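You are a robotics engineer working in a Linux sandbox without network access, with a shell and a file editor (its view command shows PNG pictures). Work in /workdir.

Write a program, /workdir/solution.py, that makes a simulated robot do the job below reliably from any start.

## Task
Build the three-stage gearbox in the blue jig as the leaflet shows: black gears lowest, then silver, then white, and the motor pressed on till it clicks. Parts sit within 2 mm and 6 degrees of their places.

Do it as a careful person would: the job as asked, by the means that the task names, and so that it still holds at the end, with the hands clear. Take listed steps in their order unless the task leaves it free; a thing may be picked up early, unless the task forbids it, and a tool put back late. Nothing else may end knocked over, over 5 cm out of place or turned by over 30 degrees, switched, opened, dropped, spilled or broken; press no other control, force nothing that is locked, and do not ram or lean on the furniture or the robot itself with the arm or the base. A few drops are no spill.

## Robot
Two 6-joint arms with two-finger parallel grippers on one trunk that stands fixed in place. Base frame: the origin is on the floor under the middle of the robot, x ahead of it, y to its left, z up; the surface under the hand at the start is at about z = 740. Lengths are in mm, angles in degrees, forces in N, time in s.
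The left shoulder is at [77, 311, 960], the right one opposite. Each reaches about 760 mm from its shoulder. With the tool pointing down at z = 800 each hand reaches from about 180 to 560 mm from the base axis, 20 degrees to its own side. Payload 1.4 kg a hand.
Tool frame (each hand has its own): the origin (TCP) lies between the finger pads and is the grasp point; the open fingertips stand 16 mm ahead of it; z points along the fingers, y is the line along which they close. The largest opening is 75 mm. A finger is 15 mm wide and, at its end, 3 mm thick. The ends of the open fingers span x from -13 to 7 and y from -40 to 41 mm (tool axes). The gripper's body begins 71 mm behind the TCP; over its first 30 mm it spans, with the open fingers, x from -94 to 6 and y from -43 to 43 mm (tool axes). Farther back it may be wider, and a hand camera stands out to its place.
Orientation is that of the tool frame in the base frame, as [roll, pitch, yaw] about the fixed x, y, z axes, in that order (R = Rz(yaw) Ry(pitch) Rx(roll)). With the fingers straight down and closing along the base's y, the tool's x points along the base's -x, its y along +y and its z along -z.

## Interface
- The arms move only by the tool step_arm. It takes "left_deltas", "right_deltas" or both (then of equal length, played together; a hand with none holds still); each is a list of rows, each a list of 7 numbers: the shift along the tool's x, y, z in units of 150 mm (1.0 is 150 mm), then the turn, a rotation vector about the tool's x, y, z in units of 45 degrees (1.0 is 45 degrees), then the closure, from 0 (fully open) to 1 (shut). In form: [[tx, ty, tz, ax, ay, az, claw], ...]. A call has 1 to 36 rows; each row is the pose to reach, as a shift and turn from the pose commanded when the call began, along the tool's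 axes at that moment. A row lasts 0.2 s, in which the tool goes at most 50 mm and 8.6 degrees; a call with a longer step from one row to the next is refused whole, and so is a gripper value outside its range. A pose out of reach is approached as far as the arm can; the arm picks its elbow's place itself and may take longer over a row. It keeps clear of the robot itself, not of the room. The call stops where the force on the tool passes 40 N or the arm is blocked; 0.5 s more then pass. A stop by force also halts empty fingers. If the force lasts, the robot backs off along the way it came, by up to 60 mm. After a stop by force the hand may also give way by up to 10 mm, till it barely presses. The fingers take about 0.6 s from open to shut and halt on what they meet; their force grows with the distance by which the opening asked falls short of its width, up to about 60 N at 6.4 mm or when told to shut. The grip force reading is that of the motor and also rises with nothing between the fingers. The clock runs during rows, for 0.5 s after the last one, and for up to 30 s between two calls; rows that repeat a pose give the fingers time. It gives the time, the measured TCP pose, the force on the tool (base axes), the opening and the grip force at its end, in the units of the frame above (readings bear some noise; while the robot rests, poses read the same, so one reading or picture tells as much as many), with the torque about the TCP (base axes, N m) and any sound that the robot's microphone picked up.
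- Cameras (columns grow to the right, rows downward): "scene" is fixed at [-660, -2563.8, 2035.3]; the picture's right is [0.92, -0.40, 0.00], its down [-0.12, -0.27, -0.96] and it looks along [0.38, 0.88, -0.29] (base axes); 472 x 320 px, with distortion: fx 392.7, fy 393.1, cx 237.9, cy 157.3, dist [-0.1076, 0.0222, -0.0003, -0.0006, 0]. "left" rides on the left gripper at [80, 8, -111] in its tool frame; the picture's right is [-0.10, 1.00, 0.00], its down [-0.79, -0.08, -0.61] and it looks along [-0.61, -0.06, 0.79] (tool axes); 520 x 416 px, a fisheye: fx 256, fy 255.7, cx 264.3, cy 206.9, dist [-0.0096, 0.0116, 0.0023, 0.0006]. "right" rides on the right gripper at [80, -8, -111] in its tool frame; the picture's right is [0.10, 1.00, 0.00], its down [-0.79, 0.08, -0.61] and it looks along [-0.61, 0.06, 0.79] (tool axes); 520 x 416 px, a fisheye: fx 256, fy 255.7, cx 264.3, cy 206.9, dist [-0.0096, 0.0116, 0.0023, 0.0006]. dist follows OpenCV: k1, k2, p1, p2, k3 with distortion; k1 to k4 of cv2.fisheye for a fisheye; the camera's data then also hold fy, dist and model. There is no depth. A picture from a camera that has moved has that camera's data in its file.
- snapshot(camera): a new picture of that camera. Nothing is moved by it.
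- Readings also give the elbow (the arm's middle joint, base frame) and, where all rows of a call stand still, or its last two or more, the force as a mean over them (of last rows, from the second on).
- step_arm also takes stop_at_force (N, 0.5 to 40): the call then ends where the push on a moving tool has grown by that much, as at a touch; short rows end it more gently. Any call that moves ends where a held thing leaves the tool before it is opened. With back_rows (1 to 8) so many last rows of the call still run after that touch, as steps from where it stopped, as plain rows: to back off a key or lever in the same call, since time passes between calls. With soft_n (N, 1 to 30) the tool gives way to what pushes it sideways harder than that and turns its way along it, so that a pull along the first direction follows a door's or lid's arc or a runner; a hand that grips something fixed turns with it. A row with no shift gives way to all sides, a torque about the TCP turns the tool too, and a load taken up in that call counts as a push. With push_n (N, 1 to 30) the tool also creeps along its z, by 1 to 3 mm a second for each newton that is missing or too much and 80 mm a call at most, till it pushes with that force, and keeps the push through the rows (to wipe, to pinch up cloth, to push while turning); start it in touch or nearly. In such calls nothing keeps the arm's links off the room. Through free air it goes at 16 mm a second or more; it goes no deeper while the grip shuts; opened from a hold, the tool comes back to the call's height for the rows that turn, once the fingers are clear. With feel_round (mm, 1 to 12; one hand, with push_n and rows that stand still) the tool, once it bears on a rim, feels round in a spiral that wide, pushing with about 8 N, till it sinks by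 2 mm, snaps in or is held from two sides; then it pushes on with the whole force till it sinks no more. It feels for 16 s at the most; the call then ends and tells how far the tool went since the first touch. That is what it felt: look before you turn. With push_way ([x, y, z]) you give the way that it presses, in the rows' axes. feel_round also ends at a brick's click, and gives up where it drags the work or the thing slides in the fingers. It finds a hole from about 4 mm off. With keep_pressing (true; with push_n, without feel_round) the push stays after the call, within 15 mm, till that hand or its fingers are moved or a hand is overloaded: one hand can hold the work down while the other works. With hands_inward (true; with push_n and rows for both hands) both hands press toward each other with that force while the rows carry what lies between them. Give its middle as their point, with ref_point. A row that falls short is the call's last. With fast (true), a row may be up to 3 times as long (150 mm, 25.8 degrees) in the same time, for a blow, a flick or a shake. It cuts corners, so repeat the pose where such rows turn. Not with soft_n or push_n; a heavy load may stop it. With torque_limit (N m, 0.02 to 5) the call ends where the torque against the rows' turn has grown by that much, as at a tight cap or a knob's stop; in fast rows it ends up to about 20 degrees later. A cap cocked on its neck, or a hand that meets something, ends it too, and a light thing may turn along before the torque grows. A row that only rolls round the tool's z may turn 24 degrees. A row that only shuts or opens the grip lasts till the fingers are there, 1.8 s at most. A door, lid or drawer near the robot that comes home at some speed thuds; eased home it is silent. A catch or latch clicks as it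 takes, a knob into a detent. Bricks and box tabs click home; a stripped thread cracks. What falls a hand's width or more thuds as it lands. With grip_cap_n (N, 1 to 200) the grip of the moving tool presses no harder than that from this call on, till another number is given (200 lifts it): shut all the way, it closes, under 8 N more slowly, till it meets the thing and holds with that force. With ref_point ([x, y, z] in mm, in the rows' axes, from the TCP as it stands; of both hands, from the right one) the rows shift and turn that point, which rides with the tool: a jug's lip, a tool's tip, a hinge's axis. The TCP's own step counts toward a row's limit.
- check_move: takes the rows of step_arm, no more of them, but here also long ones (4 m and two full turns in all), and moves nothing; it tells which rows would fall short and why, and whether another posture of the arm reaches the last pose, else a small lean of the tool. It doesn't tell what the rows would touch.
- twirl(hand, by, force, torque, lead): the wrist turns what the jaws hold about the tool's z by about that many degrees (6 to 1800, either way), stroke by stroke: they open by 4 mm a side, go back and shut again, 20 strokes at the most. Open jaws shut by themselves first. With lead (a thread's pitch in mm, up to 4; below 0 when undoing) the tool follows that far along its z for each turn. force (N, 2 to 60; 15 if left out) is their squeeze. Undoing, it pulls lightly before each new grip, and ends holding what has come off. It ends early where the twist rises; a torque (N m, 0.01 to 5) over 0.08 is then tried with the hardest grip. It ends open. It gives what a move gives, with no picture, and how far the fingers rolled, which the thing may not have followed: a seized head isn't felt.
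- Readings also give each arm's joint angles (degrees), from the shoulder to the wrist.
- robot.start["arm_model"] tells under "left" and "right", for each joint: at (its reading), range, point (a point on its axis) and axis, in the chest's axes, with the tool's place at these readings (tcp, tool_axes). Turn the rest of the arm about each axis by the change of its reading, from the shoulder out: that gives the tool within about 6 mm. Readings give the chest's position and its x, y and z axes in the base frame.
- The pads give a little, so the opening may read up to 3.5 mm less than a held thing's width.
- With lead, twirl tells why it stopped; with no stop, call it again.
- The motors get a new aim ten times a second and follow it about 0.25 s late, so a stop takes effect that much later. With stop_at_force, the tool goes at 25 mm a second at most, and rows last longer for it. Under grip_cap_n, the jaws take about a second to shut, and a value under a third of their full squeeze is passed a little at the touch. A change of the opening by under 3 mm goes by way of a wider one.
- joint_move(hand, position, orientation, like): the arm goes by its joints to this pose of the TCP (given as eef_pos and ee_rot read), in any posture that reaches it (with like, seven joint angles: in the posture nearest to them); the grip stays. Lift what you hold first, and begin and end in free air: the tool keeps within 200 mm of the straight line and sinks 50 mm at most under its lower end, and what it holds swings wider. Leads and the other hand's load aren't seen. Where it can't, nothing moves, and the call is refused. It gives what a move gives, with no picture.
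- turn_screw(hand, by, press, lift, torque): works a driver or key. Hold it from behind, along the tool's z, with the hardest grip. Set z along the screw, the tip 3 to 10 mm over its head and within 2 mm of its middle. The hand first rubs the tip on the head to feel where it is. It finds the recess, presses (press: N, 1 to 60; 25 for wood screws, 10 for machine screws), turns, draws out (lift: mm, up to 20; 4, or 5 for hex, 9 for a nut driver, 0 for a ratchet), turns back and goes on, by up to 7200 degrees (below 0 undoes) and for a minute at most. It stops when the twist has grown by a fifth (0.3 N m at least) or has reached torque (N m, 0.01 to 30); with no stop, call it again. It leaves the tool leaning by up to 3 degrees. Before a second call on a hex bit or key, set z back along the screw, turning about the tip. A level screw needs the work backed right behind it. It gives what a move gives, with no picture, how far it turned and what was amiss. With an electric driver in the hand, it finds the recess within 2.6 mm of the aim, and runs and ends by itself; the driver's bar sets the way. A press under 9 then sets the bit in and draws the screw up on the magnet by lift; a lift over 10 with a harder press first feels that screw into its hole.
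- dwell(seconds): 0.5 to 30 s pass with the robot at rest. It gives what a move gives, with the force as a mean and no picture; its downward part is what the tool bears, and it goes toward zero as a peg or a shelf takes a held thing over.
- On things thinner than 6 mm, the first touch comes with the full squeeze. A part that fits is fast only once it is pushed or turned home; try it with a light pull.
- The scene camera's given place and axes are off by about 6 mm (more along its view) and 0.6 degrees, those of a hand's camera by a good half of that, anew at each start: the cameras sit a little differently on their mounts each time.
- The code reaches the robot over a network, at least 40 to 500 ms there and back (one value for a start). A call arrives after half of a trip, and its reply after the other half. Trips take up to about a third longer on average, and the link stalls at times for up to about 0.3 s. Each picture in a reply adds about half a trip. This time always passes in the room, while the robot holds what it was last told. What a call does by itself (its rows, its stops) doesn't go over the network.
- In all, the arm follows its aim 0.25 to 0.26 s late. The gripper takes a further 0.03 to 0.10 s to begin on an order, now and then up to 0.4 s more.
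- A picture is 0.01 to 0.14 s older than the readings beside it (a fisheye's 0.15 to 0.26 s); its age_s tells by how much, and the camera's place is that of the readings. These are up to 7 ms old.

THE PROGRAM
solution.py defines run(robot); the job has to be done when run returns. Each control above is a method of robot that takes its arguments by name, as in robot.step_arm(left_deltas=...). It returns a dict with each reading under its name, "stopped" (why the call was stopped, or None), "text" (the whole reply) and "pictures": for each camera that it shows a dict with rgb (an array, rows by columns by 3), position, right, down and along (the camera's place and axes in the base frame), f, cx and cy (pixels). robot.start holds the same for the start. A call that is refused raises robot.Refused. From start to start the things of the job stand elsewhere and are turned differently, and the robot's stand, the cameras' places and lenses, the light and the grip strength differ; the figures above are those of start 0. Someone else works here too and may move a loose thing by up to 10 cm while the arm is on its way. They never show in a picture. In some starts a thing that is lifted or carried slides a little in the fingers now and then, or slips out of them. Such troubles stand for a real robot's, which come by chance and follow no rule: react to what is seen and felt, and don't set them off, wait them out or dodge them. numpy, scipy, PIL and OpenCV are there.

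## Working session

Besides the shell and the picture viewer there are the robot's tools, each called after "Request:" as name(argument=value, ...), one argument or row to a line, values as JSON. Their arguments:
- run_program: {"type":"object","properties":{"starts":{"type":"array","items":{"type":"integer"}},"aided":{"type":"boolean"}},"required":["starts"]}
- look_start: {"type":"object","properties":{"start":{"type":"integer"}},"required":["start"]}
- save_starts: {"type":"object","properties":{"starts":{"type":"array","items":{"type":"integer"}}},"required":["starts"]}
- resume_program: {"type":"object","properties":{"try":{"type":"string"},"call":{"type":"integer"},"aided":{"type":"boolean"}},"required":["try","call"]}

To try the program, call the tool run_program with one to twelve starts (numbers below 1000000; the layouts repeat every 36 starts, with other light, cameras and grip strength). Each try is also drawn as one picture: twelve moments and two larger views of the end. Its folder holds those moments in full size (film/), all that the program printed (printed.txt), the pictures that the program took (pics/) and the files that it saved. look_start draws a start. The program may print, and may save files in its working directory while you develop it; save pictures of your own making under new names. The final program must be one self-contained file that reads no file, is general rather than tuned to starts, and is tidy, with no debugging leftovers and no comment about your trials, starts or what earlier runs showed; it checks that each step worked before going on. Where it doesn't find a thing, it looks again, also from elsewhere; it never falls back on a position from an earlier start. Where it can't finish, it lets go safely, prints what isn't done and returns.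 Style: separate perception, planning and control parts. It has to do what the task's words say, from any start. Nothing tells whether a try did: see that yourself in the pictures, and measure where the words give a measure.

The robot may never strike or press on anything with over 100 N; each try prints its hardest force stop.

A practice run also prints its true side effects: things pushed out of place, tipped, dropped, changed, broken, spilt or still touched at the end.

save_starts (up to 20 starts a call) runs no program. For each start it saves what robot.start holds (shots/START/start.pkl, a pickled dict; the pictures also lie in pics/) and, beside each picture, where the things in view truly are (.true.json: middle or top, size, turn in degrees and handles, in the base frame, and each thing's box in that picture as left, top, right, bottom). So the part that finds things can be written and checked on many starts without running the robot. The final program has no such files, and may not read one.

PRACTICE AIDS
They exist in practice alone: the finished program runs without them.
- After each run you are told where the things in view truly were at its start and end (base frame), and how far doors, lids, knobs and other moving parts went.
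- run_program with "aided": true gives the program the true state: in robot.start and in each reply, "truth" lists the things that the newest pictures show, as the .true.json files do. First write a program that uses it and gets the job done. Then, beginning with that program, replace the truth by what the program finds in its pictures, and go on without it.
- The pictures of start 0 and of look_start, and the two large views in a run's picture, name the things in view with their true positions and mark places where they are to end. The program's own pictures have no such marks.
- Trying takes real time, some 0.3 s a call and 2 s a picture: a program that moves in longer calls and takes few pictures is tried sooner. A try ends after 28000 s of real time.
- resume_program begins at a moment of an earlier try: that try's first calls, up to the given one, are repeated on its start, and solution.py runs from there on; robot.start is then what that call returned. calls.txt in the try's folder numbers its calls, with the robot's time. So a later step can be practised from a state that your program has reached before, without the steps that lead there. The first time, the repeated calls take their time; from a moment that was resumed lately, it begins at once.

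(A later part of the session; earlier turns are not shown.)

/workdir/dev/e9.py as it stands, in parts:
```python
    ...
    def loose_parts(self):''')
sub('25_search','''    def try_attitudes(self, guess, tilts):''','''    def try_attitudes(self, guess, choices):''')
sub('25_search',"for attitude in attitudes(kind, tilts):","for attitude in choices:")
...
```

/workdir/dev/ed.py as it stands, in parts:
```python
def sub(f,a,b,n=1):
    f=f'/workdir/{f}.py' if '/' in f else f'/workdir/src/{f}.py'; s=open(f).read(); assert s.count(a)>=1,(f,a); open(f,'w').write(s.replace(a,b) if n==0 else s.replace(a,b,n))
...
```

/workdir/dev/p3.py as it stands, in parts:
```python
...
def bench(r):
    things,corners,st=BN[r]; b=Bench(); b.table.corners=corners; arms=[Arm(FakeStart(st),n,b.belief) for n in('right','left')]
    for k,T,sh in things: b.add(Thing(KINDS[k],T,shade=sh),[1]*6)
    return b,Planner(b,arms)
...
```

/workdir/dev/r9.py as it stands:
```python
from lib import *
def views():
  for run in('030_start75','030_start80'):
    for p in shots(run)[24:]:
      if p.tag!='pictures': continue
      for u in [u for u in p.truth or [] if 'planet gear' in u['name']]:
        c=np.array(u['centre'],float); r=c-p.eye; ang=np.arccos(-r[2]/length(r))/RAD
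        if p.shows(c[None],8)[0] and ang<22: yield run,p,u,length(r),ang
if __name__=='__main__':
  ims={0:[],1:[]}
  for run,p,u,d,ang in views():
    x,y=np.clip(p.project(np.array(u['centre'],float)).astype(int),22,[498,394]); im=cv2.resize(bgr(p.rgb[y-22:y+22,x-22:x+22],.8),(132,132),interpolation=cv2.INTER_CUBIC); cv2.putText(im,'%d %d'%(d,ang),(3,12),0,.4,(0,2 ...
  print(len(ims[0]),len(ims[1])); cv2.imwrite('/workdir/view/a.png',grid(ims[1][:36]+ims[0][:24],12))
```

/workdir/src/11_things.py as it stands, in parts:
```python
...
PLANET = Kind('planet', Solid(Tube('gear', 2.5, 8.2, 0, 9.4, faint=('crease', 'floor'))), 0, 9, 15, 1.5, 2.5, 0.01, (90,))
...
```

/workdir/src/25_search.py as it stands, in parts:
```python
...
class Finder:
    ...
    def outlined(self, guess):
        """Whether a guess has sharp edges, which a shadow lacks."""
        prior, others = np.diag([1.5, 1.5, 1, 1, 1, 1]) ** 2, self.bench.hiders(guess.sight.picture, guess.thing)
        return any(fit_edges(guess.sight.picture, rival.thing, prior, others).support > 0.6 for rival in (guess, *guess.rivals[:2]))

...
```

```bash
cd /workdir && cat src/40_arm.py
```

```text
# ================================================================ control

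class Drive:
    """What an arm's motors have been told, and how far they rest behind it.

    A joint stops short by its friction, against the way it last went, and sags under the load
    in the hand. Both are learnt from the moves, and so is the command itself, which the robot
    changes when a move is stopped or falls short.
    """
    STIFFNESS = np.array([80, 76, 76, 11, 10, 10])
    SAG = np.array([0, -.13, -.12, 0, 0, 0])
    SCATTER = np.array([.15, .35, .5, .3, .2, .15])

    def __init__(self, chain, q):
        self.chain, self.command = chain, q.copy()
        self.friction, self.mass = np.array([.38, 1.38, .88, .68, .6, .68]), 0.0
        self.belief = Belief()
        self.belief.reset(self, np.diag([.1] * 6 + [0] * 7) ** 2)

    def correct(self, change):
        self.friction = self.friction + change[:6]
        self.command = self.command - change[6:12]
        self.mass += change[12]

    def sag(self, q):
        """The lag of each joint under one kilogram in the hand."""
        lever = self.chain.jacobian(q, self.chain.tool(q)[:3, 3])[2] / RAD / 1000
        return 9.81 * lever / self.STIFFNESS / RAD

    def aim(self, q, direction=0):
        """The command under which joints that go in a direction come to rest at q."""
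        return q + self.friction * direction + self.SAG + self.mass * self.sag(q)

    def learn(self, q, direction, lead):
        """Learns from where joints came to rest, under a command that led the present one."""
        went = direction != 0
        rows = np.c_[np.diag(direction), np.eye(6), self.sag(q)]
        residual = np.clip(self.command + lead - self.aim(q, direction), -2.5, 2.5)
        self.belief.update(rows[went], residual[went], np.diag(self.SCATTER[went] ** 2))

    def load(self, mass):
        self.mass = mass
        self.belief.fade(self, slice(12, 13), np.zeros(1), (0.15 * mass) ** 2)

    def lose_track(self, q):
        self.command = self.aim(q)
        self.belief.fade(self, slice(6, 12), np.zeros(6), self.friction ** 2)


class Arm:
    """Moves one arm by joint paths, and leaves its motors slack within their friction."""
    ROW_SHIFT, ROW_TURN, MOST_ROWS, LEAST_BEND = 46.0, 8.0, 36, 24
    PULSE_START, PULSE_GAIN = np.array([.72, 1.6, 1.1, .8, .78, .75]), 0.7
    PULSE_SCATTER = np.array([.12, .3, .35, .09, .07, .1])

    def __init__(self, robot, name, belief):
        self.robot, self.name = robot, name
        self.side = 1 if name == 'left' else -1
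        model = robot.start['arm_model'][name]
        self.chain = Chain(model, np.round(robot.start['chest position']))
        self.q, self.play = self.chain.angles(model['at']), np.zeros(6)
        mount = inverse(self.stated_tool(robot.start)) @ Picture.stated_pose(robot.start['pictures'][name])
        self.sensor = Sensor(self.chain, self.q, mount, belief)
        self.drive = Drive(self.chain, self.q)
        self.pulse_start = np.tile(self.PULSE_START, (2, 1))
        self.dip_lack, self.asked_opening, self.heard = 0.2, Gripper.WIDEST, ''
        self.read(robot.start)

    def stated_tool(self, reply):
        roll, pitch, yaw = reply[self.name + '_ee_rot']
        return shift(*reply[self.name + '_eef_pos']) @ turn('z', yaw) @ turn('y', pitch) @ turn('x', roll)

    def read(self, reply, direction=np.zeros(6)):
        """Takes the angles from a reply, sharpened by the finer reading of the tool's pose."""
        self.reply = reply
        self.opening = reply[self.name + '_gripper_width']
        q, tool = self.chain.angles(reply[self.name + '_joint angles']), self.stated_tool(reply)
        weights = np.array([.4] * 3 + [.7] * 3)
        jacobian = self.chain.jacobian(q, tool[:3, 3]) * weights[:, None]
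        error = difference(tool, self.chain.tool(q)) * weights
        q = q + np.linalg.solve(jacobian.T @ jacobian + np.eye(6), jacobian.T @ error)
        crossed = (q - self.q) * (abs(q - self.q) > 0.12) / Sensor.HALF_PLAY
        self.play = np.where(direction, direction, np.clip(self.play + crossed, -1, 1))
        self.q = q
        self.sensor.moved_to(q, self.play)

    def call(self, control, **arguments):
        """Calls one of the robot's controls, and listens."""
        try:
            reply = getattr(self.robot, control)(**arguments)
        except self.robot.Refused as refusal:
            raise Setback(f'the robot refused: {refusal}') from refusal
        self.heard += str(reply.get('heard') or '')
        return reply

    @property
    def clicked(self):
        return 'snap' in self.heard or 'click' in self.heard

    def tool(self):
        """Where the tool truly is."""
        return self.sensor.present_tool()

    def picture(self):
        """A picture taken once the joints have stopped creeping."""
        for _ in range(3):
            before = self.tool()
            self.read(self.call('dwell', seconds=0.5))
            if length((self.tool() - before)[:3, 3]) < 0.8:
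                break
        return Picture(self.call('snapshot', camera=self.name)['pictures'][self.name], self.sensor, self.opening)

    def rows_needed(self, start, end):
        poses = self.chain.tool(np.linspace(start, end, 5))
        steps = np.array([difference(b, a) for a, b in zip(poses, poses[1:])])
        return 4 * max(length(steps[:, :3]).max() / self.ROW_SHIFT, length(steps[:, 3:]).max() / self.ROW_TURN)

    def send(self, commands, direction=np.zeros(6)):
        """Plays joint commands, one a row, with more rows between those that lie far apart."""
        rows = [self.drive.command]
        for command in commands:
            count = max(1, int(np.ceil(self.rows_needed(rows[-1], command))))
            rows += list(np.linspace(rows[-1], command, count + 1)[1:])
        closure = float(np.clip(1 - self.asked_opening / Gripper.WIDEST, 0, 1))
        for first in range(1, len(rows), self.MOST_ROWS):
            part = np.array(rows[first:first + self.MOST_ROWS])
            poses = inverse(self.chain.tool(self.drive.command)) @ self.chain.tool(part)
            deltas = [[*map(float, difference(p, np.eye(4)) / np.repeat([150, 45], 3)), closure] for p in poses]
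            reply = self.call('step_arm', **{self.name + '_deltas': deltas})
            self.drive.command = part[-1]
            self.read(reply, direction)
            if reply['stopped'] or 'out of reach' in reply['text']:
                self.drive.lose_track(self.q)
                if reply['stopped'] or np.ptp(rows, 0).any():
                    raise Setback(reply['stopped'] or 'a move fell short')

    def follow(self, path, rest=1, free=True):
        """Goes through joint angles, one set a row. Moves in free air teach the drive."""
        commands, previous = [], self.q
        direction, travel = np.zeros(6), np.zeros(6)
        for q in path:
            travel = np.where((q - previous) * travel < 0, 0, travel) + q - previous
            direction = np.where(abs(travel) > 0.1, np.sign(travel), direction)
            if not commands:
                commands.append(self.drive.aim(self.q, direction))
            commands.append(self.drive.aim(q, direction))
            previous = q
        if abs(path[-1] - self.q).max() > 10:
            self.pulse_start[:] = self.PULSE_START
        lead = direction * self.drive.friction
        direction = direction * (abs(travel) > 0.8)
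        self.send(commands + commands[-1:] * rest + [commands[-1] - lead], direction)
        if free and direction.any():
            self.drive.learn(self.q, direction, lead)

    def move(self, *waypoints, speed=0.9, **options):
        """Goes through joint waypoints, gently at the start and at the end."""
        points = np.array([self.q, *waypoints])
        marks = np.cumsum([0] + [self.rows_needed(a, b) + 1e-6 for a, b in zip(points, points[1:])])
        ramp = 3
        count = max(2, int(np.ceil(marks[-1] / speed + ramp - 1)))
        pace = np.minimum(np.minimum(np.arange(count) + 1, count - np.arange(count) - .5), ramp)
        progress = np.cumsum(pace) / pace.sum() * marks[-1]
        self.follow(np.array([np.interp(progress, marks, joint) for joint in points.T]).T, **options)

    def aim(self, tool):
        """The motor angles for a true pose of the tool, approached from here."""
        travel = self.sensor.solve(tool, self.play) - self.q
        return self.sensor.solve(tool, np.where(abs(travel) > 0.15, np.sign(travel), self.play))

    def glide(self, goal, speed=0.5, **options):
        """Takes the tool to a pose along a straight line."""
        tool = self.tool()
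        twist = difference(goal, tool)
        count = int(length(twist[:3]) / 15) + 1
        self.move(*[self.aim(nudged(tool, twist * (k + 1) / count)) for k in range(count)], speed=speed, **options)

    def error(self, goal, point):
        """The twist about a point that would take the tool to a pose."""
        tool = self.tool()
        return carried(point - tool[:3, 3]) @ difference(goal, tool)

    def best_step(self, error, jacobian):
        """The step of those joints whose gain is worth their scatter."""
        scatter = (self.PULSE_SCATTER * length(jacobian.T)) ** 2
        options = [(error @ error, np.zeros(6))]
        for moving in map(np.array, list(itertools.product((False, True), repeat=6))[1:]):
            step = np.zeros(6)
            step[moving] = np.linalg.lstsq(jacobian[:, moving], error, rcond=None)[0]
            options.append((length(error - jacobian @ step) ** 2 + scatter @ (moving * (1 + step ** 2)), step))
        return min(options, key=lambda option: option[0])[1]

    def settle(self, goal, point, weights, tolerance, tries=7):
        """Brings the tool close to a pose by short pulses, which break a joint loose for a small
        step. The weights turn a twist about the point into a distance; returns what is left."""
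        for _ in range(tries):
            error = weights @ self.error(goal, point)
            step = self.best_step(error, weights @ self.chain.jacobian(self.q, point))
            if length(error) < tolerance or not step.any():
                break
            way = np.sign(step)
            wanted = self.q + step + abs(way) * (way - self.play) * Sensor.HALF_PLAY
            if abs(step).max() > 1.2:
                self.move(wanted, speed=0.1)
                continue
            entry = (way > 0).astype(int), np.arange(6)
            pulse = self.drive.aim(self.q) + way * self.pulse_start[entry] + step / self.PULSE_GAIN
            self.send([pulse, pulse, self.drive.aim(wanted)])
            self.pulse_start[entry] += way * np.clip(wanted - self.q, -0.35, 0.35)
        return length(weights @ self.error(goal, point))

    def poise(self, goal, point, height, weights, tolerance, tries):
        """Brings a point in the hand onto the arc along which the shoulder alone would lower the
        tool to a pose, about that height above it. Returns how far off the arc it stays."""
        arc = self.chain.jacobian(self.q, point)[:, 1]
        arc = arc / arc[2]
        start = nudged(goal, carried(goal[:3, 3] - point) @ arc * height)
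        if length(self.error(start, point)[:3]) > 5:
            point = apply(start @ inverse(self.tool()), point)
            self.glide(start, 0.15)
        across = np.eye(6) - np.outer(arc * (1, 1, 0, 1, 1, 1), np.eye(6)[2])
        return self.settle(start, point, np.diag(weights) @ across, tolerance, tries)

    def dip(self, point, depth, free=False):
        """Lowers a point in the hand by the shoulder alone. Friction holds the other joints, so
        the path is known far better than that of a move of all of them."""
        wanted = self.q + np.eye(6)[1] * depth / -self.chain.jacobian(self.q, point)[2, 1]
        step = wanted - self.q + np.eye(6)[1] * self.dip_lack
        self.follow([self.q + step * share for share in (.3, .6, .85, 1)], free=False)
        if free:
            self.dip_lack += np.clip(0.3 * (wanted - self.q)[1], -0.15, 0.15)

    def press(self, point, force):
        """Presses a point in the hand straight down with a force, and lets off again."""
        torque = -force * self.chain.jacobian(self.q, point)[2] / RAD / 1000
        start = self.drive.aim(self.q, np.eye(6)[1])
        lead = torque / Drive.STIFFNESS / RAD
        self.send([start + lead * share for share in (.3, .6, .85, 1, 1, 1)])
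        self.send([self.drive.aim(self.q)])

    def raised(self, tool, height, back=0):
        """A tool pose raised by a height, and drawn back toward the shoulder at least as far as the elbow needs."""
        outward = turn('z', heading(tool[:3, 3] - self.chain.base))[:2, 0]
        poses = shift(*-np.outer(outward, back + np.arange(0, 150, 5)), height) @ tool
        bends = self.chain.solve(poses)[:, 2]
        return poses[np.argmax(bends >= min(self.LEAST_BEND, bends.max()))]

    def rise(self, height, speed=0.25):
        self.glide(self.raised(self.tool(), height), speed)

    def fingertips(self):
        return Gripper.lowest(self.tool())

    def grip(self, opening):
        self.asked_opening = float(np.clip(opening, 0, Gripper.WIDEST))
        self.send([self.drive.command] * 2)
```

```bash
cd /workdir && sed -n 1,290p src/50_job.py
```

```text
# ================================================================ the job

@dataclass(eq=False)
class Seat:
    """Where a part belongs: at its home in the jig's frame, resting on the part in another seat.

    Coming down, the part meets a pin, a bore or a dowel at each of the entry heights. It is let
    go at the release height, and may then lie beside its home by the play, a twist.
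    """
    name: str
    kind: Kind
    base: 'Seat'
    home: np.ndarray
    entries: tuple = ()
    release: float = 1.0
    play: tuple = (.3, .3, .2, .15, .15, .5)
    colour: str = None
    part: Thing = None

    @property
    def offset(self):
        return inverse(self.base.home) @ self.home

    @property
    def pose(self):
        return self.base.part.pose @ self.offset

    def mismatch(self, part):
        """How far a part's shade is from the colour that the seat needs."""
        darkest, lightest = PLANET_SHADES.get(self.colour, (-np.inf, np.inf))
        return max(darkest - part.shade, 0, part.shade - lightest)

    def suits(self, part):
        """Whether a part may be one for this seat. A gear's colour is sure only from close by."""
        return part.kind is self.kind and not (part.inspected and self.mismatch(part))


def leaflet():
    """The jig and then the seats, in the order of the leaflet's steps. One pin of each disc points away from the robot."""
    pins = turn('z', -90)
    jig = Seat('jig', JIG, None, np.eye(4))
    housing = Seat('cover', COVER, jig, shift(z=22), (14, DOWEL_LENGTH))
    disc = Seat('spindle', SPINDLE, housing, pins @ shift(z=13), (46,), 3, (.3, .3, .2, .1, .1, 3))
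    seats = [jig, housing, Seat('bearing', BEARING, housing, shift(z=51), (5,), 2), disc]
    for colour, ring, planet_height, ring_height in zip(PLANET_SHADES, RINGS, (64, 79, 94), (56, 74, 89)):
        if colour != 'black':
            disc = Seat(f'carrier for the {colour} stage', CARRIER, jig, pins @ shift(z=planet_height - 14.5), (9,), 4.5, (1, 1, .2, .2, .2, 3))
            seats.append(disc)
        for number, angle in enumerate(PIN_ANGLES, 1):
            home = pins @ turn('z', angle) @ shift(PIN_CIRCLE, 0, planet_height)
            seats.append(Seat(f'{colour} planet {number}', PLANET, disc, home, (PIN_LENGTH,), 2, (.4, .4, .3, .3, .3, 1), colour))
        housing = Seat(ring.name, ring, housing, shift(z=ring_height), (planet_height + 9.5 - ring_height, DOWEL_LENGTH))
        seats.append(housing)
    return seats + [Seat('motor', MOTOR, housing, shift(z=95), (7,), 0)]


class Scout:
    """Takes the arms' cameras round the bench."""
    SURVEY = [(0, 310, 0), (-36, 330, 0), (-38, 500, 15), (-10, 500, 15), (20, 500, 15), (36, 310, 0)]
    JIG_VIEWS = [(240, 0, 10, 10), (220, 55, 15, 15), (200, 30, 30, 20), (220, -30, 30, 10), (230, -55, 10, 25), (250, 0, 0, 35)]

    def __init__(self, bench, arms, planner):
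        self.bench, self.arms, self.planner = bench, arms, planner
        self.rounds = 0

    def park(self, arm):
        goal = arm.chain.solve(hand_pose(arm.chain, 65 * arm.side, 330, 980, 0))
        if abs(arm.q - goal).max() > 5:
            arm.move(*self.planner.route(arm, goal))

    def go(self, arm, q):
        """Takes an arm to a posture, with the other arm out of the way."""
        self.park(self.arms[arm is self.arms[0]])
        arm.move(*self.planner.route(arm, q), rest=2)

    def pictures(self, arm, postures):
        """A picture from each of the postures that the arm can get to."""
        for q in postures:
            if q is None:
                continue
            try:
                self.go(arm, q)
            except Setback as setback:
                print(f'A view is left out: {setback}.')
            else:
                yield arm.picture()

    def survey(self):
        """Pictures of the whole bench, each time from other places."""
        swing, roll = wrap(12 * self.rounds, 36), 25 * (self.rounds % 2)
        self.rounds += 1
        return [picture for arm in self.arms for picture in self.pictures(arm, [
            arm.chain.solve(hand_pose(arm.chain, (azimuth + swing) * arm.side, radius, TABLE + 190, pitch, roll))
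            for azimuth, radius, pitch in self.SURVEY])]

    def calibrate(self, arm, jig, earlier):
        """Learns an arm's errors, and the jig's place, from views of the jig all round."""
        pictures, seen = [picture for picture in earlier if picture.sensor is arm.sensor], 0
        for picture in self.pictures(arm, (self.planner.view(arm, jig.middle() + (0, 0, 10), *view) for view in self.JIG_VIEWS)):
            seen += self.bench.observe(picture, jig).good
            pictures.append(picture)
        if seen >= 3:
            self.bench.see_fingers(pictures)
        return seen >= 3

    def find_jig(self, pictures):
        """Picks the jig from the pictures one by one, as the cameras do not agree yet."""
        options = []
        for picture in pictures:
            for guess in Finder(self.bench, [picture]).find([JIG]):
                options.append((guess.density * guess.gain, guess.thing.pose))
                self.bench.forget(guess.thing)
        if not options:
            return None
        pose = max(options, key=lambda option: option[0])[1]
        yaw = 90 + wrap(heading(pose[:3, 0]) - 90, 180)
        return self.bench.add(Thing(JIG, shift(*pose[:2, 3], TABLE) @ turn('z', yaw)), [15, 15, .1, .03, .03, 7])

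    def explore(self):
        """Finds the jig, calibrates both arms on it, and finds everything else."""
        for _ in range(3):
            pictures = self.survey()
            jig = self.find_jig(pictures)
            if jig and all(self.calibrate(arm, jig, pictures) for arm in self.arms[::-1]):
                self.bench.table = Table()
                finder = Finder(self.bench, pictures)
                finder.find_fixtures(jig)
                finder.find_parts()
                if any(map(self.bench.lacks, PARTS)):
                    Finder(self.bench, self.survey()).find_parts()
                return jig
            if jig:
                self.bench.forget(jig)
        raise Setback('the jig is not to be found')

    def look_round(self, point, kind):
        """Looks round a point from up to three sides, till no part of a kind is lacking."""
        arm = min(self.arms, key=lambda arm: length(point - arm.chain.base) - 60 * (length(point - arm.tool()[:3, 3]) < 200))
        point = np.r_[point[:2], TABLE]
        for picture in self.pictures(arm, (self.planner.view(arm, point, 290, roll, 5, 5) for roll in (0, 60, -60))):
            Finder(self.bench, [picture]).find_parts()
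            if not self.bench.lacks(kind):
                return

    def look_everywhere(self, kind):
        """Finds all loose parts anew. If one of a kind is still lacking, mirages get another chance."""
        pictures = self.survey()
        for part in self.bench.loose_parts():
            self.bench.forget(part)
        finder = Finder(self.bench, pictures)
        finder.find_parts()
        if self.bench.lacks(kind):
            self.bench.mirages.clear()
            finder.find_parts()


class Fitter:
    """Takes parts from the bench and fits them, one at a time."""
    TRIES, HOVER, SINK, SQUEEZE = 10, 4.0, 5.0, 6.5
    PROBES = [(0, 0), (0, 0), (-1.6, 0), (1.6, 0), (0, 1.6), (0, -1.6)]
    HAND_WEIGHTS = (1, 1, .1, .25, .25, .15)

    def __init__(self, bench, planner, scout, seats):
        self.bench, self.planner, self.scout, self.seats = bench, planner, scout, seats
        self.arm, self.part, self.handicaps = scout.arms[0], None, np.zeros(2)

    @property
    def holding(self):
        return bool(self.part and self.part.holder)

    @property
    def stack(self):
        return [seat.part for seat in self.seats if seat.part]

    def housing(self):
        """The top part of the housing, or the bare jig."""
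        return [thing for thing in self.stack if thing.kind.period == 180][-1]

    def on_stack(self, part):
        return length((part.middle() - self.stack[0].middle())[:2]) < 32

    def fit(self, seat):
        """Fits a part to its seat, trying again after each setback, and then rather with the other arm."""
        setbacks, self.handicaps = 0, np.zeros(2)
        for tries in range(self.TRIES):
            try:
                if setbacks:
                    self.recover(seat, regrip=setbacks > 1 or seat.kind is PLANET)
                if not self.holding and not (self.part and self.part.fitted):
                    setbacks = 0
                    self.fetch(seat, wary=tries % 3 == 2)
                inserting = self.holding
                if inserting:
                    self.insert(seat)
                if self.has_gone_home(felt=inserting and 'thud' not in self.arm.heard):
                    seat.part, self.part = self.part, None
                    return
                print(f'The {seat.name} has not gone home.')
                setbacks = 0
            except Setback as setback:
                print(f'The {seat.name} is tried again: {setback}.')
                setbacks += 1
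            self.handicaps[self.scout.arms.index(self.arm)] += 2 * tries
        raise Setback(f'the {seat.name} could not be fitted')

    def recover(self, seat, regrip):
        """Backs the working hand off. A part that it does not hold is looked for anew: at its
        seat if it was last over the stack, otherwise round where it was."""
        arm, part = self.arm, self.part
        if not part:
            return
        arm.grip(arm.asked_opening)
        if self.holding and arm.opening < part.kind.width - 4:
            self.let_go(Planner.RELEASE_GAP)
        if arm.tool()[2, 3] < TABLE + 190:
            arm.rise(35 if self.holding else max(35, part.highest() + 25 - arm.fingertips()[2]))
        if self.holding:
            if regrip:
                self.set_down(self.planner.spare_pose(arm, part))
        elif self.on_stack(part):
            self.bench.put(part, seat.base.part, seat.offset, seat.play)
        else:
            if not part.inspected:
                self.bench.mirages.append(part)
            self.lose_part()

    def lose_part(self):
        """Forgets where the part was, and looks round that place for it."""
        part, self.part = self.part, None
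        self.bench.forget(part)
        self.bench.gear_fell |= part.kind is PLANET
        self.scout.look_round(part.middle(), part.kind)

    # ------------------------------------------------------------ fetching a part

    def choose(self, seat):
        """The loose part for a seat; if none is known, it is looked for. The darkest gears go first."""
        if not any(map(seat.suits, self.bench.loose_parts())):
            self.part = None
            self.scout.look_everywhere(seat.kind)
        parts = list(filter(seat.suits, self.bench.loose_parts()))
        if not parts:
            raise Setback('it is not to be found')
        return min(parts, key=lambda part: (not self.on_stack(part), seat.mismatch(part) > 0.3,
                                            part.shade * bool(seat.colour) - 0.25 * (part is self.part)))

    def fetch(self, seat, wary):
        """Ends with the part for a seat in a hand, gripped in a way that suits the seat.
        The arm that has had a look at it is favoured, more so with each look."""
        relays, seen, handicaps, rounds = 0, None, self.handicaps.copy(), self.scout.rounds
        for _ in range(20):
            if self.scout.rounds > rounds + 1:
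                break
            part = self.part = self.choose(seat)
            plan = self.planner.plan(part, shift(z=seat.release) @ seat.pose, handicaps, relays, wary)
            arm = self.arm = plan.arm
            above = shift(z=max(42, part.kind.shape.height - part.kind.grip_height + 22)) @ part.pose @ plan.grasp
            way = difference(above, arm.tool())
            arm.asked_opening = min(part.kind.width + Planner.PICK_GAP, Gripper.WIDEST)
            if part is not seen or length(way[:3]) > 12 or length(way[3:]) > 12:
                in_doubt = part is not seen and part.kind is PLANET and self.bench.gear_fell
                overhead = self.planner.view(arm, part.middle(), 230, 0, 5, 5) if in_doubt else None
                self.scout.go(arm, arm.aim(above) if overhead is None else overhead)
            if part is not seen or length(way[:3]) > 60:
                again, seen = part.inspected, self.inspect()
                handicaps = handicaps * again + (2 + 10 * again) * np.array([other is not arm for other in self.scout.arms])
            elif plan.stroke is not None:
                self.rake(plan)
                wary = False
            else:
                self.pick(plan.grasp)
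                if plan.relay is None:
                    return
                self.set_down(plan.relay)
                relays, seen, handicaps = relays + 1, None, np.zeros(2)
        raise Setback('it could not be taken')

    def inspect(self):
        """Finds the part anew from close by, and returns it. If it has gone, it is looked for nearby."""
        part, picture = self.part, self.arm.picture()
        if self.on_stack(part):
            self.bench.loosen(part, Bench.LOOSE)
            self.bench.observe(picture, part)
            return part
        self.bench.forget(part)
        self.part = Finder(self.bench, [picture]).find_near(part)
        if self.part:
            self.part.inspected = not (part.kind is PLANET and self.part.toppled())
```

```bash
cd /workdir && sed -n 290,570p src/50_job.py
```

```text
            self.part.inspected = not (part.kind is PLANET and self.part.toppled())
        else:
            self.bench.mirages.append(part)
            self.scout.look_round(part.middle(), part.kind)
        return self.part

    def rake(self, plan):
        """Draws the part along with shut fingers, and looks where it has got to."""
        arm, part = self.arm, self.part
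        start = part.pose @ plan.grasp
        arm.grip(0)
        arm.poise(start, arm.fingertips(), 10, self.HAND_WEIGHTS, 1.5, 4)
        arm.dip(arm.fingertips(), (arm.tool() - start)[2, 3] + 8)
        arm.glide(shift(*plan.stroke - (0, 0, 8)) @ start, 0.1, free=False)
        arm.rise(50)
        arm.grip(Gripper.WIDEST)
        part.place = shift(*plan.stroke / 2) @ part.place
        self.lose_part()

    def pick(self, grasp):
        """Grips the part and lifts it. Flat parts leave little room, so the floor is felt for first."""
        arm, part, kind = self.arm, self.part, self.part.kind
        arm.poise(part.pose @ grasp, arm.fingertips(), 10, self.HAND_WEIGHTS, 2.5, 1)
        fit = self.bench.observe(arm.picture(), part)
        if not fit.good and (fit.support < 0.36 or fit.surprise > 6):
            raise Setback('it is not under the hand')
        if kind in SMALL_PARTS and not self.on_stack(part) and not part.toppled():
            self.feel_floor(grasp)
        for tries in itertools.count():
            error = arm.error(part.pose @ grasp, arm.fingertips())
            if abs(error[2]) < kind.grip_slack and length(error[:2]) < 3.5:
                break
            if tries > 6:
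                raise Setback('the fingers do not get down beside it')
            arm.poise(part.pose @ grasp, arm.fingertips(), 8, self.HAND_WEIGHTS, 0.9, 4)
            arm.dip(arm.fingertips(), -arm.error(part.pose @ grasp, arm.fingertips())[2], free=True)
        arm.grip(kind.width - self.SQUEEZE)
        if not -3.5 < arm.opening - kind.width < 2:
            arm.grip(kind.width + Planner.PICK_GAP)
            raise Setback('the fingers did not close on it')
        self.bench.take(part, arm.sensor)
        arm.drive.load(kind.mass)
        arm.rise(55 if kind is SPINDLE else 30)

    def feel_floor(self, grasp):
        """Lowers the open fingers beside the part till they rest on the floor."""
        arm, part = self.arm, self.part
        arm.poise(shift(z=-part.kind.grip_height) @ part.pose @ grasp, arm.fingertips(), 11, self.HAND_WEIGHTS, 0.9, 4)
        arm.dip(arm.fingertips(), arm.fingertips()[2] - part.pose[2, 3] + 3)
        for depth in (7, 7, 10, 14, 18):
            before = arm.fingertips()[2]
            arm.dip(arm.fingertips(), depth)
            if before - 1.5 < arm.fingertips()[2] < part.pose[2, 3] + 4:
                self.bench.touch_floor(part, arm.sensor)
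                return
        raise Setback('the fingers do not get down to the floor')

    def check_grip(self, picture):
        """Finds the held part in a picture; it may have slid in the fingers, or out of them."""
        if self.arm.opening < self.part.kind.width - 4:
            raise Setback('it has slipped out of the fingers')
        self.bench.follow_grip(picture, self.part)

    def let_go(self, gap):
        """Opens the fingers by a gap."""
        part = self.part
        part.place, part.holder = part.pose, None
        self.arm.drive.load(0)
        self.arm.grip(part.kind.width + gap)

    def set_down(self, pose):
        """Lays the held part on the mat."""
        arm, part = self.arm, self.part
        self.scout.go(arm, arm.aim(shift(z=25) @ pose @ inverse(part.place)))
        self.check_grip(arm.picture())
        arm.poise(pose @ inverse(part.place), part.pose[:3, 3], self.HOVER + 1, (.2, .2, .15, .8, .8, .1), 0.9, 4)
        arm.dip(part.pose[:3, 3], (part.pose - pose)[2, 3] + self.SINK)
        self.let_go(Planner.PICK_GAP)
        part.place = shift(*(part.pose - pose)[:2, 3]) @ pose
        self.bench.belief.reset(part, np.diag(Bench.UPRIGHT ** 2))
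        arm.rise(part.kind.shape.height - part.kind.grip_height + 20)

    # ------------------------------------------------------------ fitting it

    def look_at_stack(self):
        """Takes a picture and learns from the jig, the top housing part and the top disc in it.
        While a disc is being filled, its gears show how it is turned."""
        picture, stack = self.arm.picture(), self.stack
        discs = [thing for thing in stack if thing.kind.period == 120]
        gears = stack[stack.index(discs[-1]) + 1:] if self.part.kind is PLANET else []
        for thing in dict.fromkeys([stack[0], self.housing(), *gears, *discs[-1:]]):
            self.bench.observe(picture, thing)
        return picture

    def insert(self, seat):
        """Takes the held part to its seat and lets it go there. A motor that has clicked on stays on."""
        arm, part = self.arm, self.part
        alike = turn('z', np.arange(0, 360, part.kind.period or 10))
        raised = shift(z=seat.release + 3) @ seat.pose
        part.place = part.place @ inverse(self.planner.best_pose(arm, part, raised @ alike, True)) @ raised
        top = max(thing.highest() for thing in self.stack)
        self.scout.go(arm, arm.aim(self.tool_over(seat, top - seat.pose[2, 3] + 12)))
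        self.check_grip(self.look_at_stack())
        arm.heard = ''
        try:
            for entry in seat.entries:
                self.enter(seat, entry)
            if part.kind is MOTOR:
                self.click_on()
            else:
                self.lower(seat)
        except Setback:
            if not arm.clicked:
                raise
        self.free_fingers()
        self.unsettle(seat.base, 5)
        self.bench.put(part, seat.base.part, seat.offset, seat.play)
        self.let_go(Planner.RELEASE_GAP)
        arm.rise(part.kind.shape.height - part.kind.grip_height + 22)

    def free_fingers(self):
        """Lifts the fingertips out of the ring round a carrier: opened there, they would wedge in it."""
        arm, part = self.arm, self.part
        for _ in range(4 * (part.kind is CARRIER)):
            depth = self.housing().highest() - DOWEL_LENGTH - arm.fingertips()[2]
            if depth < -1:
                arm.grip(part.kind.width + Planner.RELEASE_GAP)
                if arm.opening > arm.asked_opening - 3:
                    return
                arm.grip(part.kind.width - self.SQUEEZE)
            arm.rise(max(depth + 2.5, 2), 0.1)

    def unsettle(self, seat, yaw):
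        """Allows for a disc's having been pushed about within its play and turned, with its gears."""
        if seat.kind.period == 120:
            self.bench.loosen(seat.part, (0.7 * seat.play[0], 0.7 * seat.play[1], 0, 0, 0, yaw))
            for rider in self.seats:
                if rider.base is seat and rider.part:
                    self.bench.put(rider.part, seat.part, rider.offset, rider.play)

    def tool_over(self, seat, height, aside=(0, 0)):
        """The tool's pose that holds the part at a height over its seat."""
        return shift(*aside, height) @ seat.pose @ inverse(self.part.place)

    def height(self, seat):
        return self.part.pose[2, 3] - seat.pose[2, 3]

    def tip(self):
        """The middle of the held part's face that meets the stack."""
        return apply(self.part.pose, (0, 0, {COVER: 25, MOTOR: 5}.get(self.part.kind, 0)))

    def weights(self):
        """How much each of the six errors of the held part's pose matters."""
        tilt = 0.15 + self.part.kind.shape.radius / 150
        return 1, 1, .15, tilt, tilt, {0: .02, 120: .3, 180: .6}[self.part.kind.period]

    def hover(self, seat, entry, aside):
        """Brings the held part onto the shoulder's arc through an entry."""
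        if entry == seat.entries[0]:
            self.arm.poise(self.tool_over(seat, entry, aside), self.tip(), self.HOVER, self.weights(), 0.8, 3)
            self.check_grip(self.look_at_stack())
        self.arm.poise(self.tool_over(seat, entry, aside), self.tip(), self.HOVER, self.weights(), 0.45, 6)

    def enter(self, seat, entry):
        """Lowers the held part past an entry. If it stays on top, it is tried a little aside.
        A part that only binds on the dowels drops home when it is let go."""
        arm, dowels = self.arm, entry == DOWEL_LENGTH
        outward = turn('z', heading(self.tip() - arm.chain.base))[:2, :2]
        inside = entry - min(2.5, entry / 3)
        for tries, probe in enumerate(self.PROBES[:2] if dowels else self.PROBES):
            if tries:
                self.unsettle(seat.base, 2)
                arm.rise(7, 0.1)
            self.hover(seat, entry, outward @ probe)
            arm.dip(self.tip(), self.height(seat) - entry + self.SINK)
            if self.height(seat) > inside:
                arm.press(self.tip(), 5)
            if self.height(seat) < inside or arm.clicked:
                return
            self.bench.touch(self.part, seat.base.part, seat.pose[2, 3] + entry - 0.4)
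        if not dowels:
            raise Setback('it does not go in')

    def lower(self, seat):
        """Takes the part on down to its release height. What has play is drawn to the middle of it."""
        if self.height(seat) > seat.release + 10:
            self.arm.glide(self.tool_over(seat, seat.release), 0.06, free=False)
        self.sink(seat)
        if seat.kind in (SPINDLE, CARRIER, PLANET):
            goal = shift(z=seat.release + 1) @ self.stack[0].pose @ seat.home @ inverse(self.part.place)
            self.arm.settle(goal, self.tip(), np.diag(self.weights()), 0.8, 3)
            self.sink(seat)
        if seat.kind is PLANET and self.height(seat) > seat.release + 2.7:
            raise Setback('it does not go down')

    def sink(self, seat):
        for _ in range(2):
            if self.height(seat) > seat.release + 2.5:
                self.arm.dip(self.tip(), self.height(seat) - seat.release + 1)

    def click_on(self):
        """Presses the motor on, harder each time, till it has clicked."""
        for force in (6, 12, 20):
            self.arm.press(self.tip(), force)
            if self.arm.clicked:
                return
        raise Setback('it does not click')

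    def has_gone_home(self, felt):
        """Looks whether the part sits in its seat; in doubt, from other sides too. The motor has
        to have clicked. A part that shows only faintly counts if it was felt to go in."""
        arm, part = self.arm, self.part
        if part.kind is MOTOR and arm.clicked:
            return True
        fits, offsets, allowed = [], [], {180: 1.8, 120: 3.0, 0: 3.6}[part.kind.period]
        least, glimpsed = (0.6, False) if part.kind is PLANET else (Fit.LEAST_SUPPORT, True)
        for roll in (0, 50, -50):
            if roll or not felt:
                view = self.planner.view(arm, part.middle(), 190, roll, 5, 20)
                if view is None:
                    continue
                self.scout.go(arm, view)
            picture = self.look_at_stack()
            if part.kind is PLANET:
                glimpsed |= self.bench.observe(picture, part).good
            fit, offset = self.bench.misplacement(picture, part)
            if fit.support > least:
                fits.append(fit)
                offsets.append(offset)
                if part.kind is not MOTOR and (felt or len(fits) > 1) and np.median(offsets) < allowed * (1 if roll else 0.8):
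                    return True
        if fits:
            part.place, part.fitted = max(fits, key=lambda fit: fit.support).pose, False
            self.bench.belief.reset(part, np.diag(Bench.LOOSE ** 2))
        elif felt and glimpsed:
            return True
        else:
            self.lose_part()
        return False

    def build(self):
        """Fills the seats that are still empty, in their order."""
        if not self.stack:
            self.seats[0].part = self.scout.explore()
        for seat in self.seats:
            if not seat.part:
                self.fit(seat)

    def withdraw(self):
        """Sets down what a hand may still hold, and takes both hands clear."""
        for _ in range(3):
            try:
                if self.holding:
                    self.recover(next(seat for seat in self.seats if not seat.part), regrip=True)
                for arm in self.scout.arms:
                    self.scout.park(arm)
                return
            except Setback as setback:
                print(f'The hands are not clear yet: {setback}.')


def run(robot):
    bench, seats = Bench(), leaflet()
    arms = [Arm(robot, name, bench.belief) for name in ('right', 'left')]
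    planner = Planner(bench, arms)
    fitter = Fitter(bench, planner, Scout(bench, arms, planner), seats)
    try:
        fitter.build()
        print('The gearbox is built.')
    except Setback as setback:
        print(f'Not finished: {setback}. Still to fit:', ', '.join(seat.name for seat in seats[1:] if not seat.part))
    fitter.withdraw()
```

```bash
cd /workdir && cat dev/r10.py && cat dev/build.py && cat dev/drop.py | head -70
```

```text
from r9 import *
cv2.setNumThreads(1)
res=[]
for run,p,u,d,ang in views():
    b=Bench(); b.gear_fell=True; b.table.widen([[200,-700],[900,-700],[900,700],[200,700]]); b.belief.reset(p.sensor,np.diag((Sensor.SPREAD*.03)**2)); p.sensor.belief=b.belief
    c=np.array(u['centre'],float); f=Finder(b,[p]); S=[]; o=f.sharpen
    def sh(g,s): r=o(g,s); S.append((g.upright,r[0],g.gain)); return r
    f.sharpen=sh; t=f.find_near(Thing(PLANET,shift(*c[:2],740))); ly=45<u['tilt']<135
    if t: b.forget(t)
    g=[g for g in Finder(b,[p]).find([PLANET]) if length(g.thing.middle()-c)<14]
    res.append((ly,t is not None and t.toppled()==ly,len(g),bool(g) and g[0].thing.toppled()==ly,max([s[1] for s in S if s[0]]+[0]),max([s[1] for s in S if not s[0]]+[0]),t.shade if t else 0,'bsw'.index(u['name'][0]),d))
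    if not res[-1][1] or not g: print(run,p.call,u['name'][0],u['tilt'],round(d),round(ang),np.round(res[-1][:7],2))
R=np.array(res,float)
for ly in(0,1): print(ly,R[R[:,0]==ly,1:6].mean(0),np.percentile((R[:,4]-R[:,5])[R[:,0]==ly],[0,10,50,90,100]),[np.percentile(R[(R[:,0]==ly)&(R[:,7]==c),6],[0,100]) for c in range(3)])
"""build.py [extra dev files]: src/*.py (+ extras, + recorder) -> solution.py ; 'final' = no extras"""
import sys,glob
def source(): return ''.join(open(f).read() for f in sorted(glob.glob('/workdir/src/*.py')))
if __name__=='__main__':
    s=source()
    if sys.argv[1:]!=['final']:
        for f in sys.argv[1:]+['rec']: s+='\n\n'+open(f'/workdir/dev/{f}.py').read()
    open('/workdir/solution.py','w').write(s); compile(s,'solution.py','exec'); print(s.count('\n'),'lines')
def tipping(planner, arm, part, spots, rs, least=69):
    n = 20000; spots = np.array(spots)[rs.randint(len(spots), size=n)]
    a, b, c, z = rs.uniform(-70, 70, n), rs.uniform(-80, 80, n), rs.uniform(-90, 90, n), rs.uniform(25, 70, n)
    tools = shift(*spots.T, TABLE + z) @ turn('z', heading(spots - arm.chain.base[:2])) @ turn('y', 180 - a) @ turn('x', b) @ turn('z', c)
    ok = (abs(tilt_of(tools @ part.place) - least - 8) < 8) & (arm.chain.margin(arm.chain.solve(tools)) > 8) & (arm.chain.margin(arm.chain.solve(shift(z=40) @ tools)) > 5)
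    tools = tools[ok][:600]; tools = tools[clearance(placed(hand_balls(min(75, part.kind.width + 30)), tools), planner.obstacles(part)) > 10]
    if not len(tools): raise Setback('no tipping pose')
    tool = min(tools, key=lambda t: abs(t[2, 1]) + t[2, 3] / 60); return tool[:2, 3], tool
def run(robot):
    T['robot'] = robot; keep, PLANET.tilts = PLANET.tilts, ()
    bench, seats = Bench(), leaflet()
    arms = [Arm(robot, name, bench.belief) for name in ('right', 'left')]
    planner = Planner(bench, arms); scout = Scout(bench, arms, planner); f = Fitter(bench, planner, scout, seats); T['fitter'] = f
    planner.fouling[PLANET] = planner.fouling[PLANET] + 60 * (Planner.PITCHES != 42)[:, None] * .5
    seats[0].part = scout.explore(); rs = np.random.RandomState(1)
    for colour in ('black', 'silver', 'white') * 2:
        try:
            f.part = None
            f.fetch(Seat('x', PLANET, seats[0], shift(z=64), (9.5,), 2, colour=colour), False)
            arm, part = f.arm, f.part
            spots = planner.free_spots(part); spots = sorted(spots, key=lambda s: abs(length(s - arm.chain.base[:2]) - 480) + .2 * length(s - part.middle()[:2]))
            spot, tool = tipping(planner, arm, part, spots, rs)
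            scout.go(arm, arm.aim(tool)); f.let_go(30); arm.rise(40); arm.asked_opening = 75
            part.place = shift(*spot, TABLE); part.fitted = True
            for p in scout.pictures(arm, [planner.view(arm, np.r_[spot, TABLE], d, roll, 5, off) for d, roll, off in ((290, 0, 5), (290, 60, 5), (230, 0, 5), (230, 30, 15))]): pass
        except Setback as e:
            print(e)
            if f.holding: f.let_go(20); f.arm.rise(40)
```

```bash
cd /workdir && cat dev/tr.py && cat dev/ed.py && cat dev/fin.py
```

```text
import sys, time
RESUME = None
CAP = 2300
T = dict(robot=None, out=open('trace.txt', 'w'), n=0)
KN = {'gear cover': COVER, 'ball bearing': BEARING, 'output spindle': SPINDLE, 'planet carrier': CARRIER, 'geared motor': MOTOR, 'gear tray': TRAY, 'leaflet': LEAFLET, **{k.name + ' gear': k for k in RINGS}, **{c + ' planet gear': PLANET for c in PLANET_SHADES}}
def say(*a): print('%4d' % (T['robot'].base + len(T['robot'].log)), *a, file=T['out'], flush=True)
def hook(cls, name):
    def deco(g):
        f = getattr(cls, name); setattr(cls, name, lambda *a, **k: g(f, *a, **k))
    return deco
def truth_of(t):
    rep = next((l[2] for l in T['robot'].log[::-1] if l[0] == 'snapshot'), {})
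    c = [u for u in rep.get('truth') or [] if KN.get(u['name']) is t.kind]
    if not c: return ''
    u = min(c, key=lambda u: length(t.middle() - u['centre']))
    return 'TRUE %s %s z%.0f yaw %.0f tilt %.0f' % (u['name'][:2], u['centre'][:2], u['foot_top_z'][0], u['yaw'], u['tilt'])
def pose_of(p): return '%s yaw %.1f tilt %.1f' % (p[:3, 3].round(1), heading(p[:3, 0]), tilt_of(p))
@hook(Arm, 'call')
def _(f, a, c, **k):
    r = f(a, c, **k)
    if r.get('heard'): say('  HEARD', r['heard'])
    if r.get('clock', 0) > CAP: raise TimeoutError('clock cap')
    return r
@hook(Arm, 'picture')
def _(f, a):
    p = f(a); r = T['robot']; p.note = dict(tag=sys._getframe(2).f_code.co_name, arm=a.name, call=len(r.log) - 1, play=a.play.copy(), opening=a.opening, values=a.sensor.values.copy(), things=[], fits=[], known=[(t.kind.name, t.pose.copy(), bool(t.holder), t.fitted) for t in T['bench'].things])
    if p.note['tag'] == 'look_at_stack' or sys._getframe(3).f_code.co_name == 'has_gone_home': p.note['tag'] = sys._getframe(3).f_code.co_name
    r.notes.append(p.note); return p
@hook(Bench, 'observe')
def _(f, b, p, t):
    fit = f(b, p, t); ok = fit.good
    p.note['things'].append((t.kind.name, t.pose.copy())); p.note['values'] = p.sensor.values.copy(); p.note['fits'].append((fit.support, fit.surprise))
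    if p.note['tag'] != 'pictures' or not ok: say('     see', p.note['tag'], t.kind.name, '%.2f/%.0f' % (fit.support, fit.surprise), '' if ok else 'BAD', *([pose_of(t.pose), truth_of(t)] if t.holder or not t.fitted and t.kind in PARTS or t.kind.period == 120 else []))
    return fit
@hook(Bench, 'fit')
def _(f, b, p, t, *a): fit = f(b, p, t, *a); T['fits'] = T.get('fits', [])[-1:] + [fit]; return fit
@hook(Bench, 'allow_slide')
def _(f, b, t, d): T['slid'] = d > 1; f(b, t, d)
@hook(Bench, 'follow_grip')
def _(f, b, p, t):
    before = t.pose; f(b, p, t); h, s = T['fits']; p.note['things'].append((t.kind.name, t.pose.copy())); p.note['values'] = p.sensor.values.copy(); p.note['fits'].append((h.support, h.surprise))
    say('     held', t.kind.name, '%.2f/%.0f %.2f' % (h.support, h.surprise, s.support), 'SLID' if T['slid'] else '', difference(t.pose, before).round(1), pose_of(t.pose), truth_of(t))
@hook(Bench, 'misplacement')
def _(f, b, p, t):
    fit, s = f(b, p, t); say('   SEAT', t.kind.name, '%.2f/%.1f' % (fit.support, s), difference(fit.pose, t.pose), pose_of(t.pose), truth_of(t)); p.note['things'].append((t.kind.name, fit.pose.copy())); p.note['fits'].append((fit.support, s))
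    return fit, s
@hook(Bench, 'touch_floor')
def _(f, b, t, s): say('    floor %.1f' % (Gripper.lowest(s.present_tool())[2] - t.pose[2, 3])); f(b, t, s)
@hook(Bench, 'take')
def _(f, b, t, s): say('    take %s tips %.1f' % (t.kind.name, Gripper.lowest(s.present_tool())[2] - t.pose[2, 3])); f(b, t, s)
@hook(Arm, 'settle')
def _(f, a, goal, point, *r, **k):
    n = len(T['robot'].log); e0 = a.error(goal, point); e = f(a, goal, point, *r, **k); say('     settle %.2f in %d' % (e, len(T['robot'].log) - n), e0, a.error(goal, point)); return e
def state():
    s = T['fitter']; return (s.arm.error(s.tool_over(T['seat'], 0), s.tip()) if s.holding and T.get('seat') else s.arm.tool()[:3, 3])
@hook(Arm, 'dip')
def _(f, a, point, depth, **k): z = a.tool()[2, 3]; f(a, point, depth, **k); say('    dip %.1f -> %.1f' % (depth, z - a.tool()[2, 3]), '' if k else state(), 'lack %.2f' % a.dip_lack)
@hook(Arm, 'press')
def _(f, a, point, force, **k):
    try: f(a, point, force, **k)
    finally: say('    press', force, state(), a.clicked)
@hook(Arm, 'grip')
def _(f, a, opening): s = state(); f(a, opening); say('    grip %.1f -> %.1f' % (opening, a.opening), s)
@hook(Arm, 'send')
def _(f, a, *r, **k):
    try: f(a, *r, **k)
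    except Setback: say('  STOP', a.q, a.reply['text'].split('chest axes')[1][60:400], '|', a.reply['text'].split('clock')[0][:300]); raise
@hook(Planner, 'plan')
def _(f, s, part, goal, *r):
    p = f(s, part, goal, *r); say('  plan', part.kind.name, '%.2f' % part.shade, pose_of(part.pose), p.arm.name, 'pitch %.0f cost %.1f' % (180 - tilt_of(part.pose @ p.grasp), p.cost), '' if p.relay is None else 'RELAY ' + pose_of(p.relay), '' if p.stroke is None else 'RAKE'); return p
@hook(Fitter, 'inspect')
def _(f, s):
    part = s.part; r = f(s)
    if not r: say('  GONE', part.kind.name, part.middle(), truth_of(part))
    return r
@hook(Fitter, 'hover')
def _(f, s, seat, entry, *r): T['seat'] = seat; say('   hover', entry, *r, 'q', s.arm.q.round()); f(s, seat, entry, *r)
@hook(Fitter, 'recover')
def _(f, s, *r, **k): say(' RECOVER', k, s.holding); f(s, *r, **k)
_print = print
def print(*a, **k):
    if 'file' not in k and T['robot']: say(' PRINT', *a)
    _print(*a, **k)
@hook(Scout, 'look_everywhere')
def _(f, s, *r): say(' SURVEY'); f(s, *r)
@hook(Fitter, 'fit')
def _(f, s, seat):
    n = s.seats.index(seat); T['fitter'], T['seat'] = s, None
    r = T['robot']; r.checkpoint(n, s); say('== STEP', n, seat.name, 'clock %.0f cpu %.0f' % (s.scout.arms[0].reply['clock'], time.process_time()), [k.name for k in PARTS if s.bench.lacks(k)])
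    return f(s, seat)
@hook(Bench, '__init__')
def _(f, b): f(b); T['bench'] = b
@hook(Scout, 'explore')
def _(f, s):
    j = f(s); say('jig', pose_of(j.pose)); return j
_plain = run
def run(robot):
    T['robot'] = robot
    if not RESUME: return _plain(robot)
    s = robot.restore(*RESUME); T['bench'] = s.bench; s.build(); s.withdraw()
def sub(f,a,b,n=1):
    f=f'/workdir/{f}.py' if '/' in f else f'/workdir/src/{f}.py'; s=open(f).read(); assert s.count(a)>=1,(f,a); open(f,'w').write(s.replace(a,b) if n==0 else s.replace(a,b,n))
def between(f,a,b,new):
    f=f'/workdir/{f}.py' if '/' in f else f'/workdir/src/{f}.py'; s=open(f).read(); i=s.index(a); j=s.index(b,i+1) if b else len(s); open(f,'w').write(s[:i]+new+s[j:])
"""fin.py RUN...: last true place of each thing near the jig (from aided truth)"""
import sys,pickle,numpy as np
for run in sys.argv[1:]:
    st,log,notes=pickle.load(open(f'/workdir/runs/{run}/rec.pkl','rb')); jig=None; last={}; n=0
    for i,l in enumerate(log):
        if l[0]!='snapshot' or not isinstance(l[2],dict): continue
        T=l[2].get('truth') or []
        for u in T:
            if u['name']=='gear cover' and abs(u['foot_top_z'][0]-762)<1.5: jig=np.round(np.array(u['centre'][:2])/25)*25
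        if jig is None: continue
        for u in T:
            d=np.array(u['centre'][:2])-jig; z=u['foot_top_z'][0]
            if np.hypot(*d)<25 and z<838:
                pl='planet gear' in u['name']; a=np.degrees(np.arctan2(d[1],d[0])); k=int(round(a/120))%3 if pl else (z>812 if 'carrier' in u['name'] else 0)
                if pl: d=d-16*np.array([np.cos(k*2.0944),np.sin(k*2.0944)])
                last[(u['name'],int(k))]=(z,d,u['yaw'],u['tilt'],i)
    print(run,jig); row=[]
    for (nm,k),(z,d,yaw,tilt,i) in sorted(last.items(),key=lambda e:e[1][0]):
        per=120 if 'carrier' in nm or 'spindle' in nm else 180
        y='' if 'planet gear' in nm or 'bearing' in nm else ' y%+.0f'%((yaw+90+per/2)%per-per/2)
        row.append('%s z%.0f(%+.0f,%+.0f)%s%s'%(''.join(w[:2] for w in nm.split()[:2]),z,*d,y,' t%.0f'%tilt if tilt>1 else ''))
    print('  ','; '.join(row))
```

```bash
cd /workdir/dev && python3 - <<'E'
from ed import *
sub('25_search',"for rival in (guess, *guess.rivals[:2]))","for rival in guess.rivals)")
E
sed -i 's/^    if not res\[-1\]\[1\] or not g: print.*$/    if not g and len(res)%3==0: print(run,p.call,u["name"][0],u["tilt"],round(d),round(ang))/' r10.py; time python3 r10.py 2>&1 | tail -20
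```

```text
030_start80 101 b 90 223 18
030_start80 154 b 90 215 12
030_start80 170 b 90 287 9
030_start80 176 b 90 224 8
030_start80 202 b 90 228 13
0 [1.   1.   1.   0.9  0.59] [0.1  0.12 0.33 0.42 0.48] [array([-1.17, -1.01]), array([0.21, 0.34]), array([1.24, 1.73])]
1 [1.   0.82 0.38 0.39 0.79] [-0.9  -0.83 -0.28 -0.17 -0.06] [array([-1.28, -0.6 ]), array([0.19, 0.71]), array([1.04, 1.21])]
real	0m52.948s
user	0m52.493s
sys	0m0.426s
```

```bash
cd /workdir/dev && python3 - <<'E'
from ed import *
sub('50_job',"""            self.bench.mirages.clear()
""","""            self.bench.mirages.clear()
            self.bench.gear_fell |= kind is PLANET
""")
sub('50_job','"""Finds all loose parts anew. If one of a kind is still lacking, mirages get another chance."""','"""Finds all loose parts anew. If one of a kind is still lacking, mirages and toppled gears get a chance."""')
E
cd /workdir && python3 dev/lint.py | grep -v unused | head; python3 dev/build.py tr
```

```text
once: ['run']
attrs: {'stop', 'Refused'}
long: [1927]
2582 lines
```

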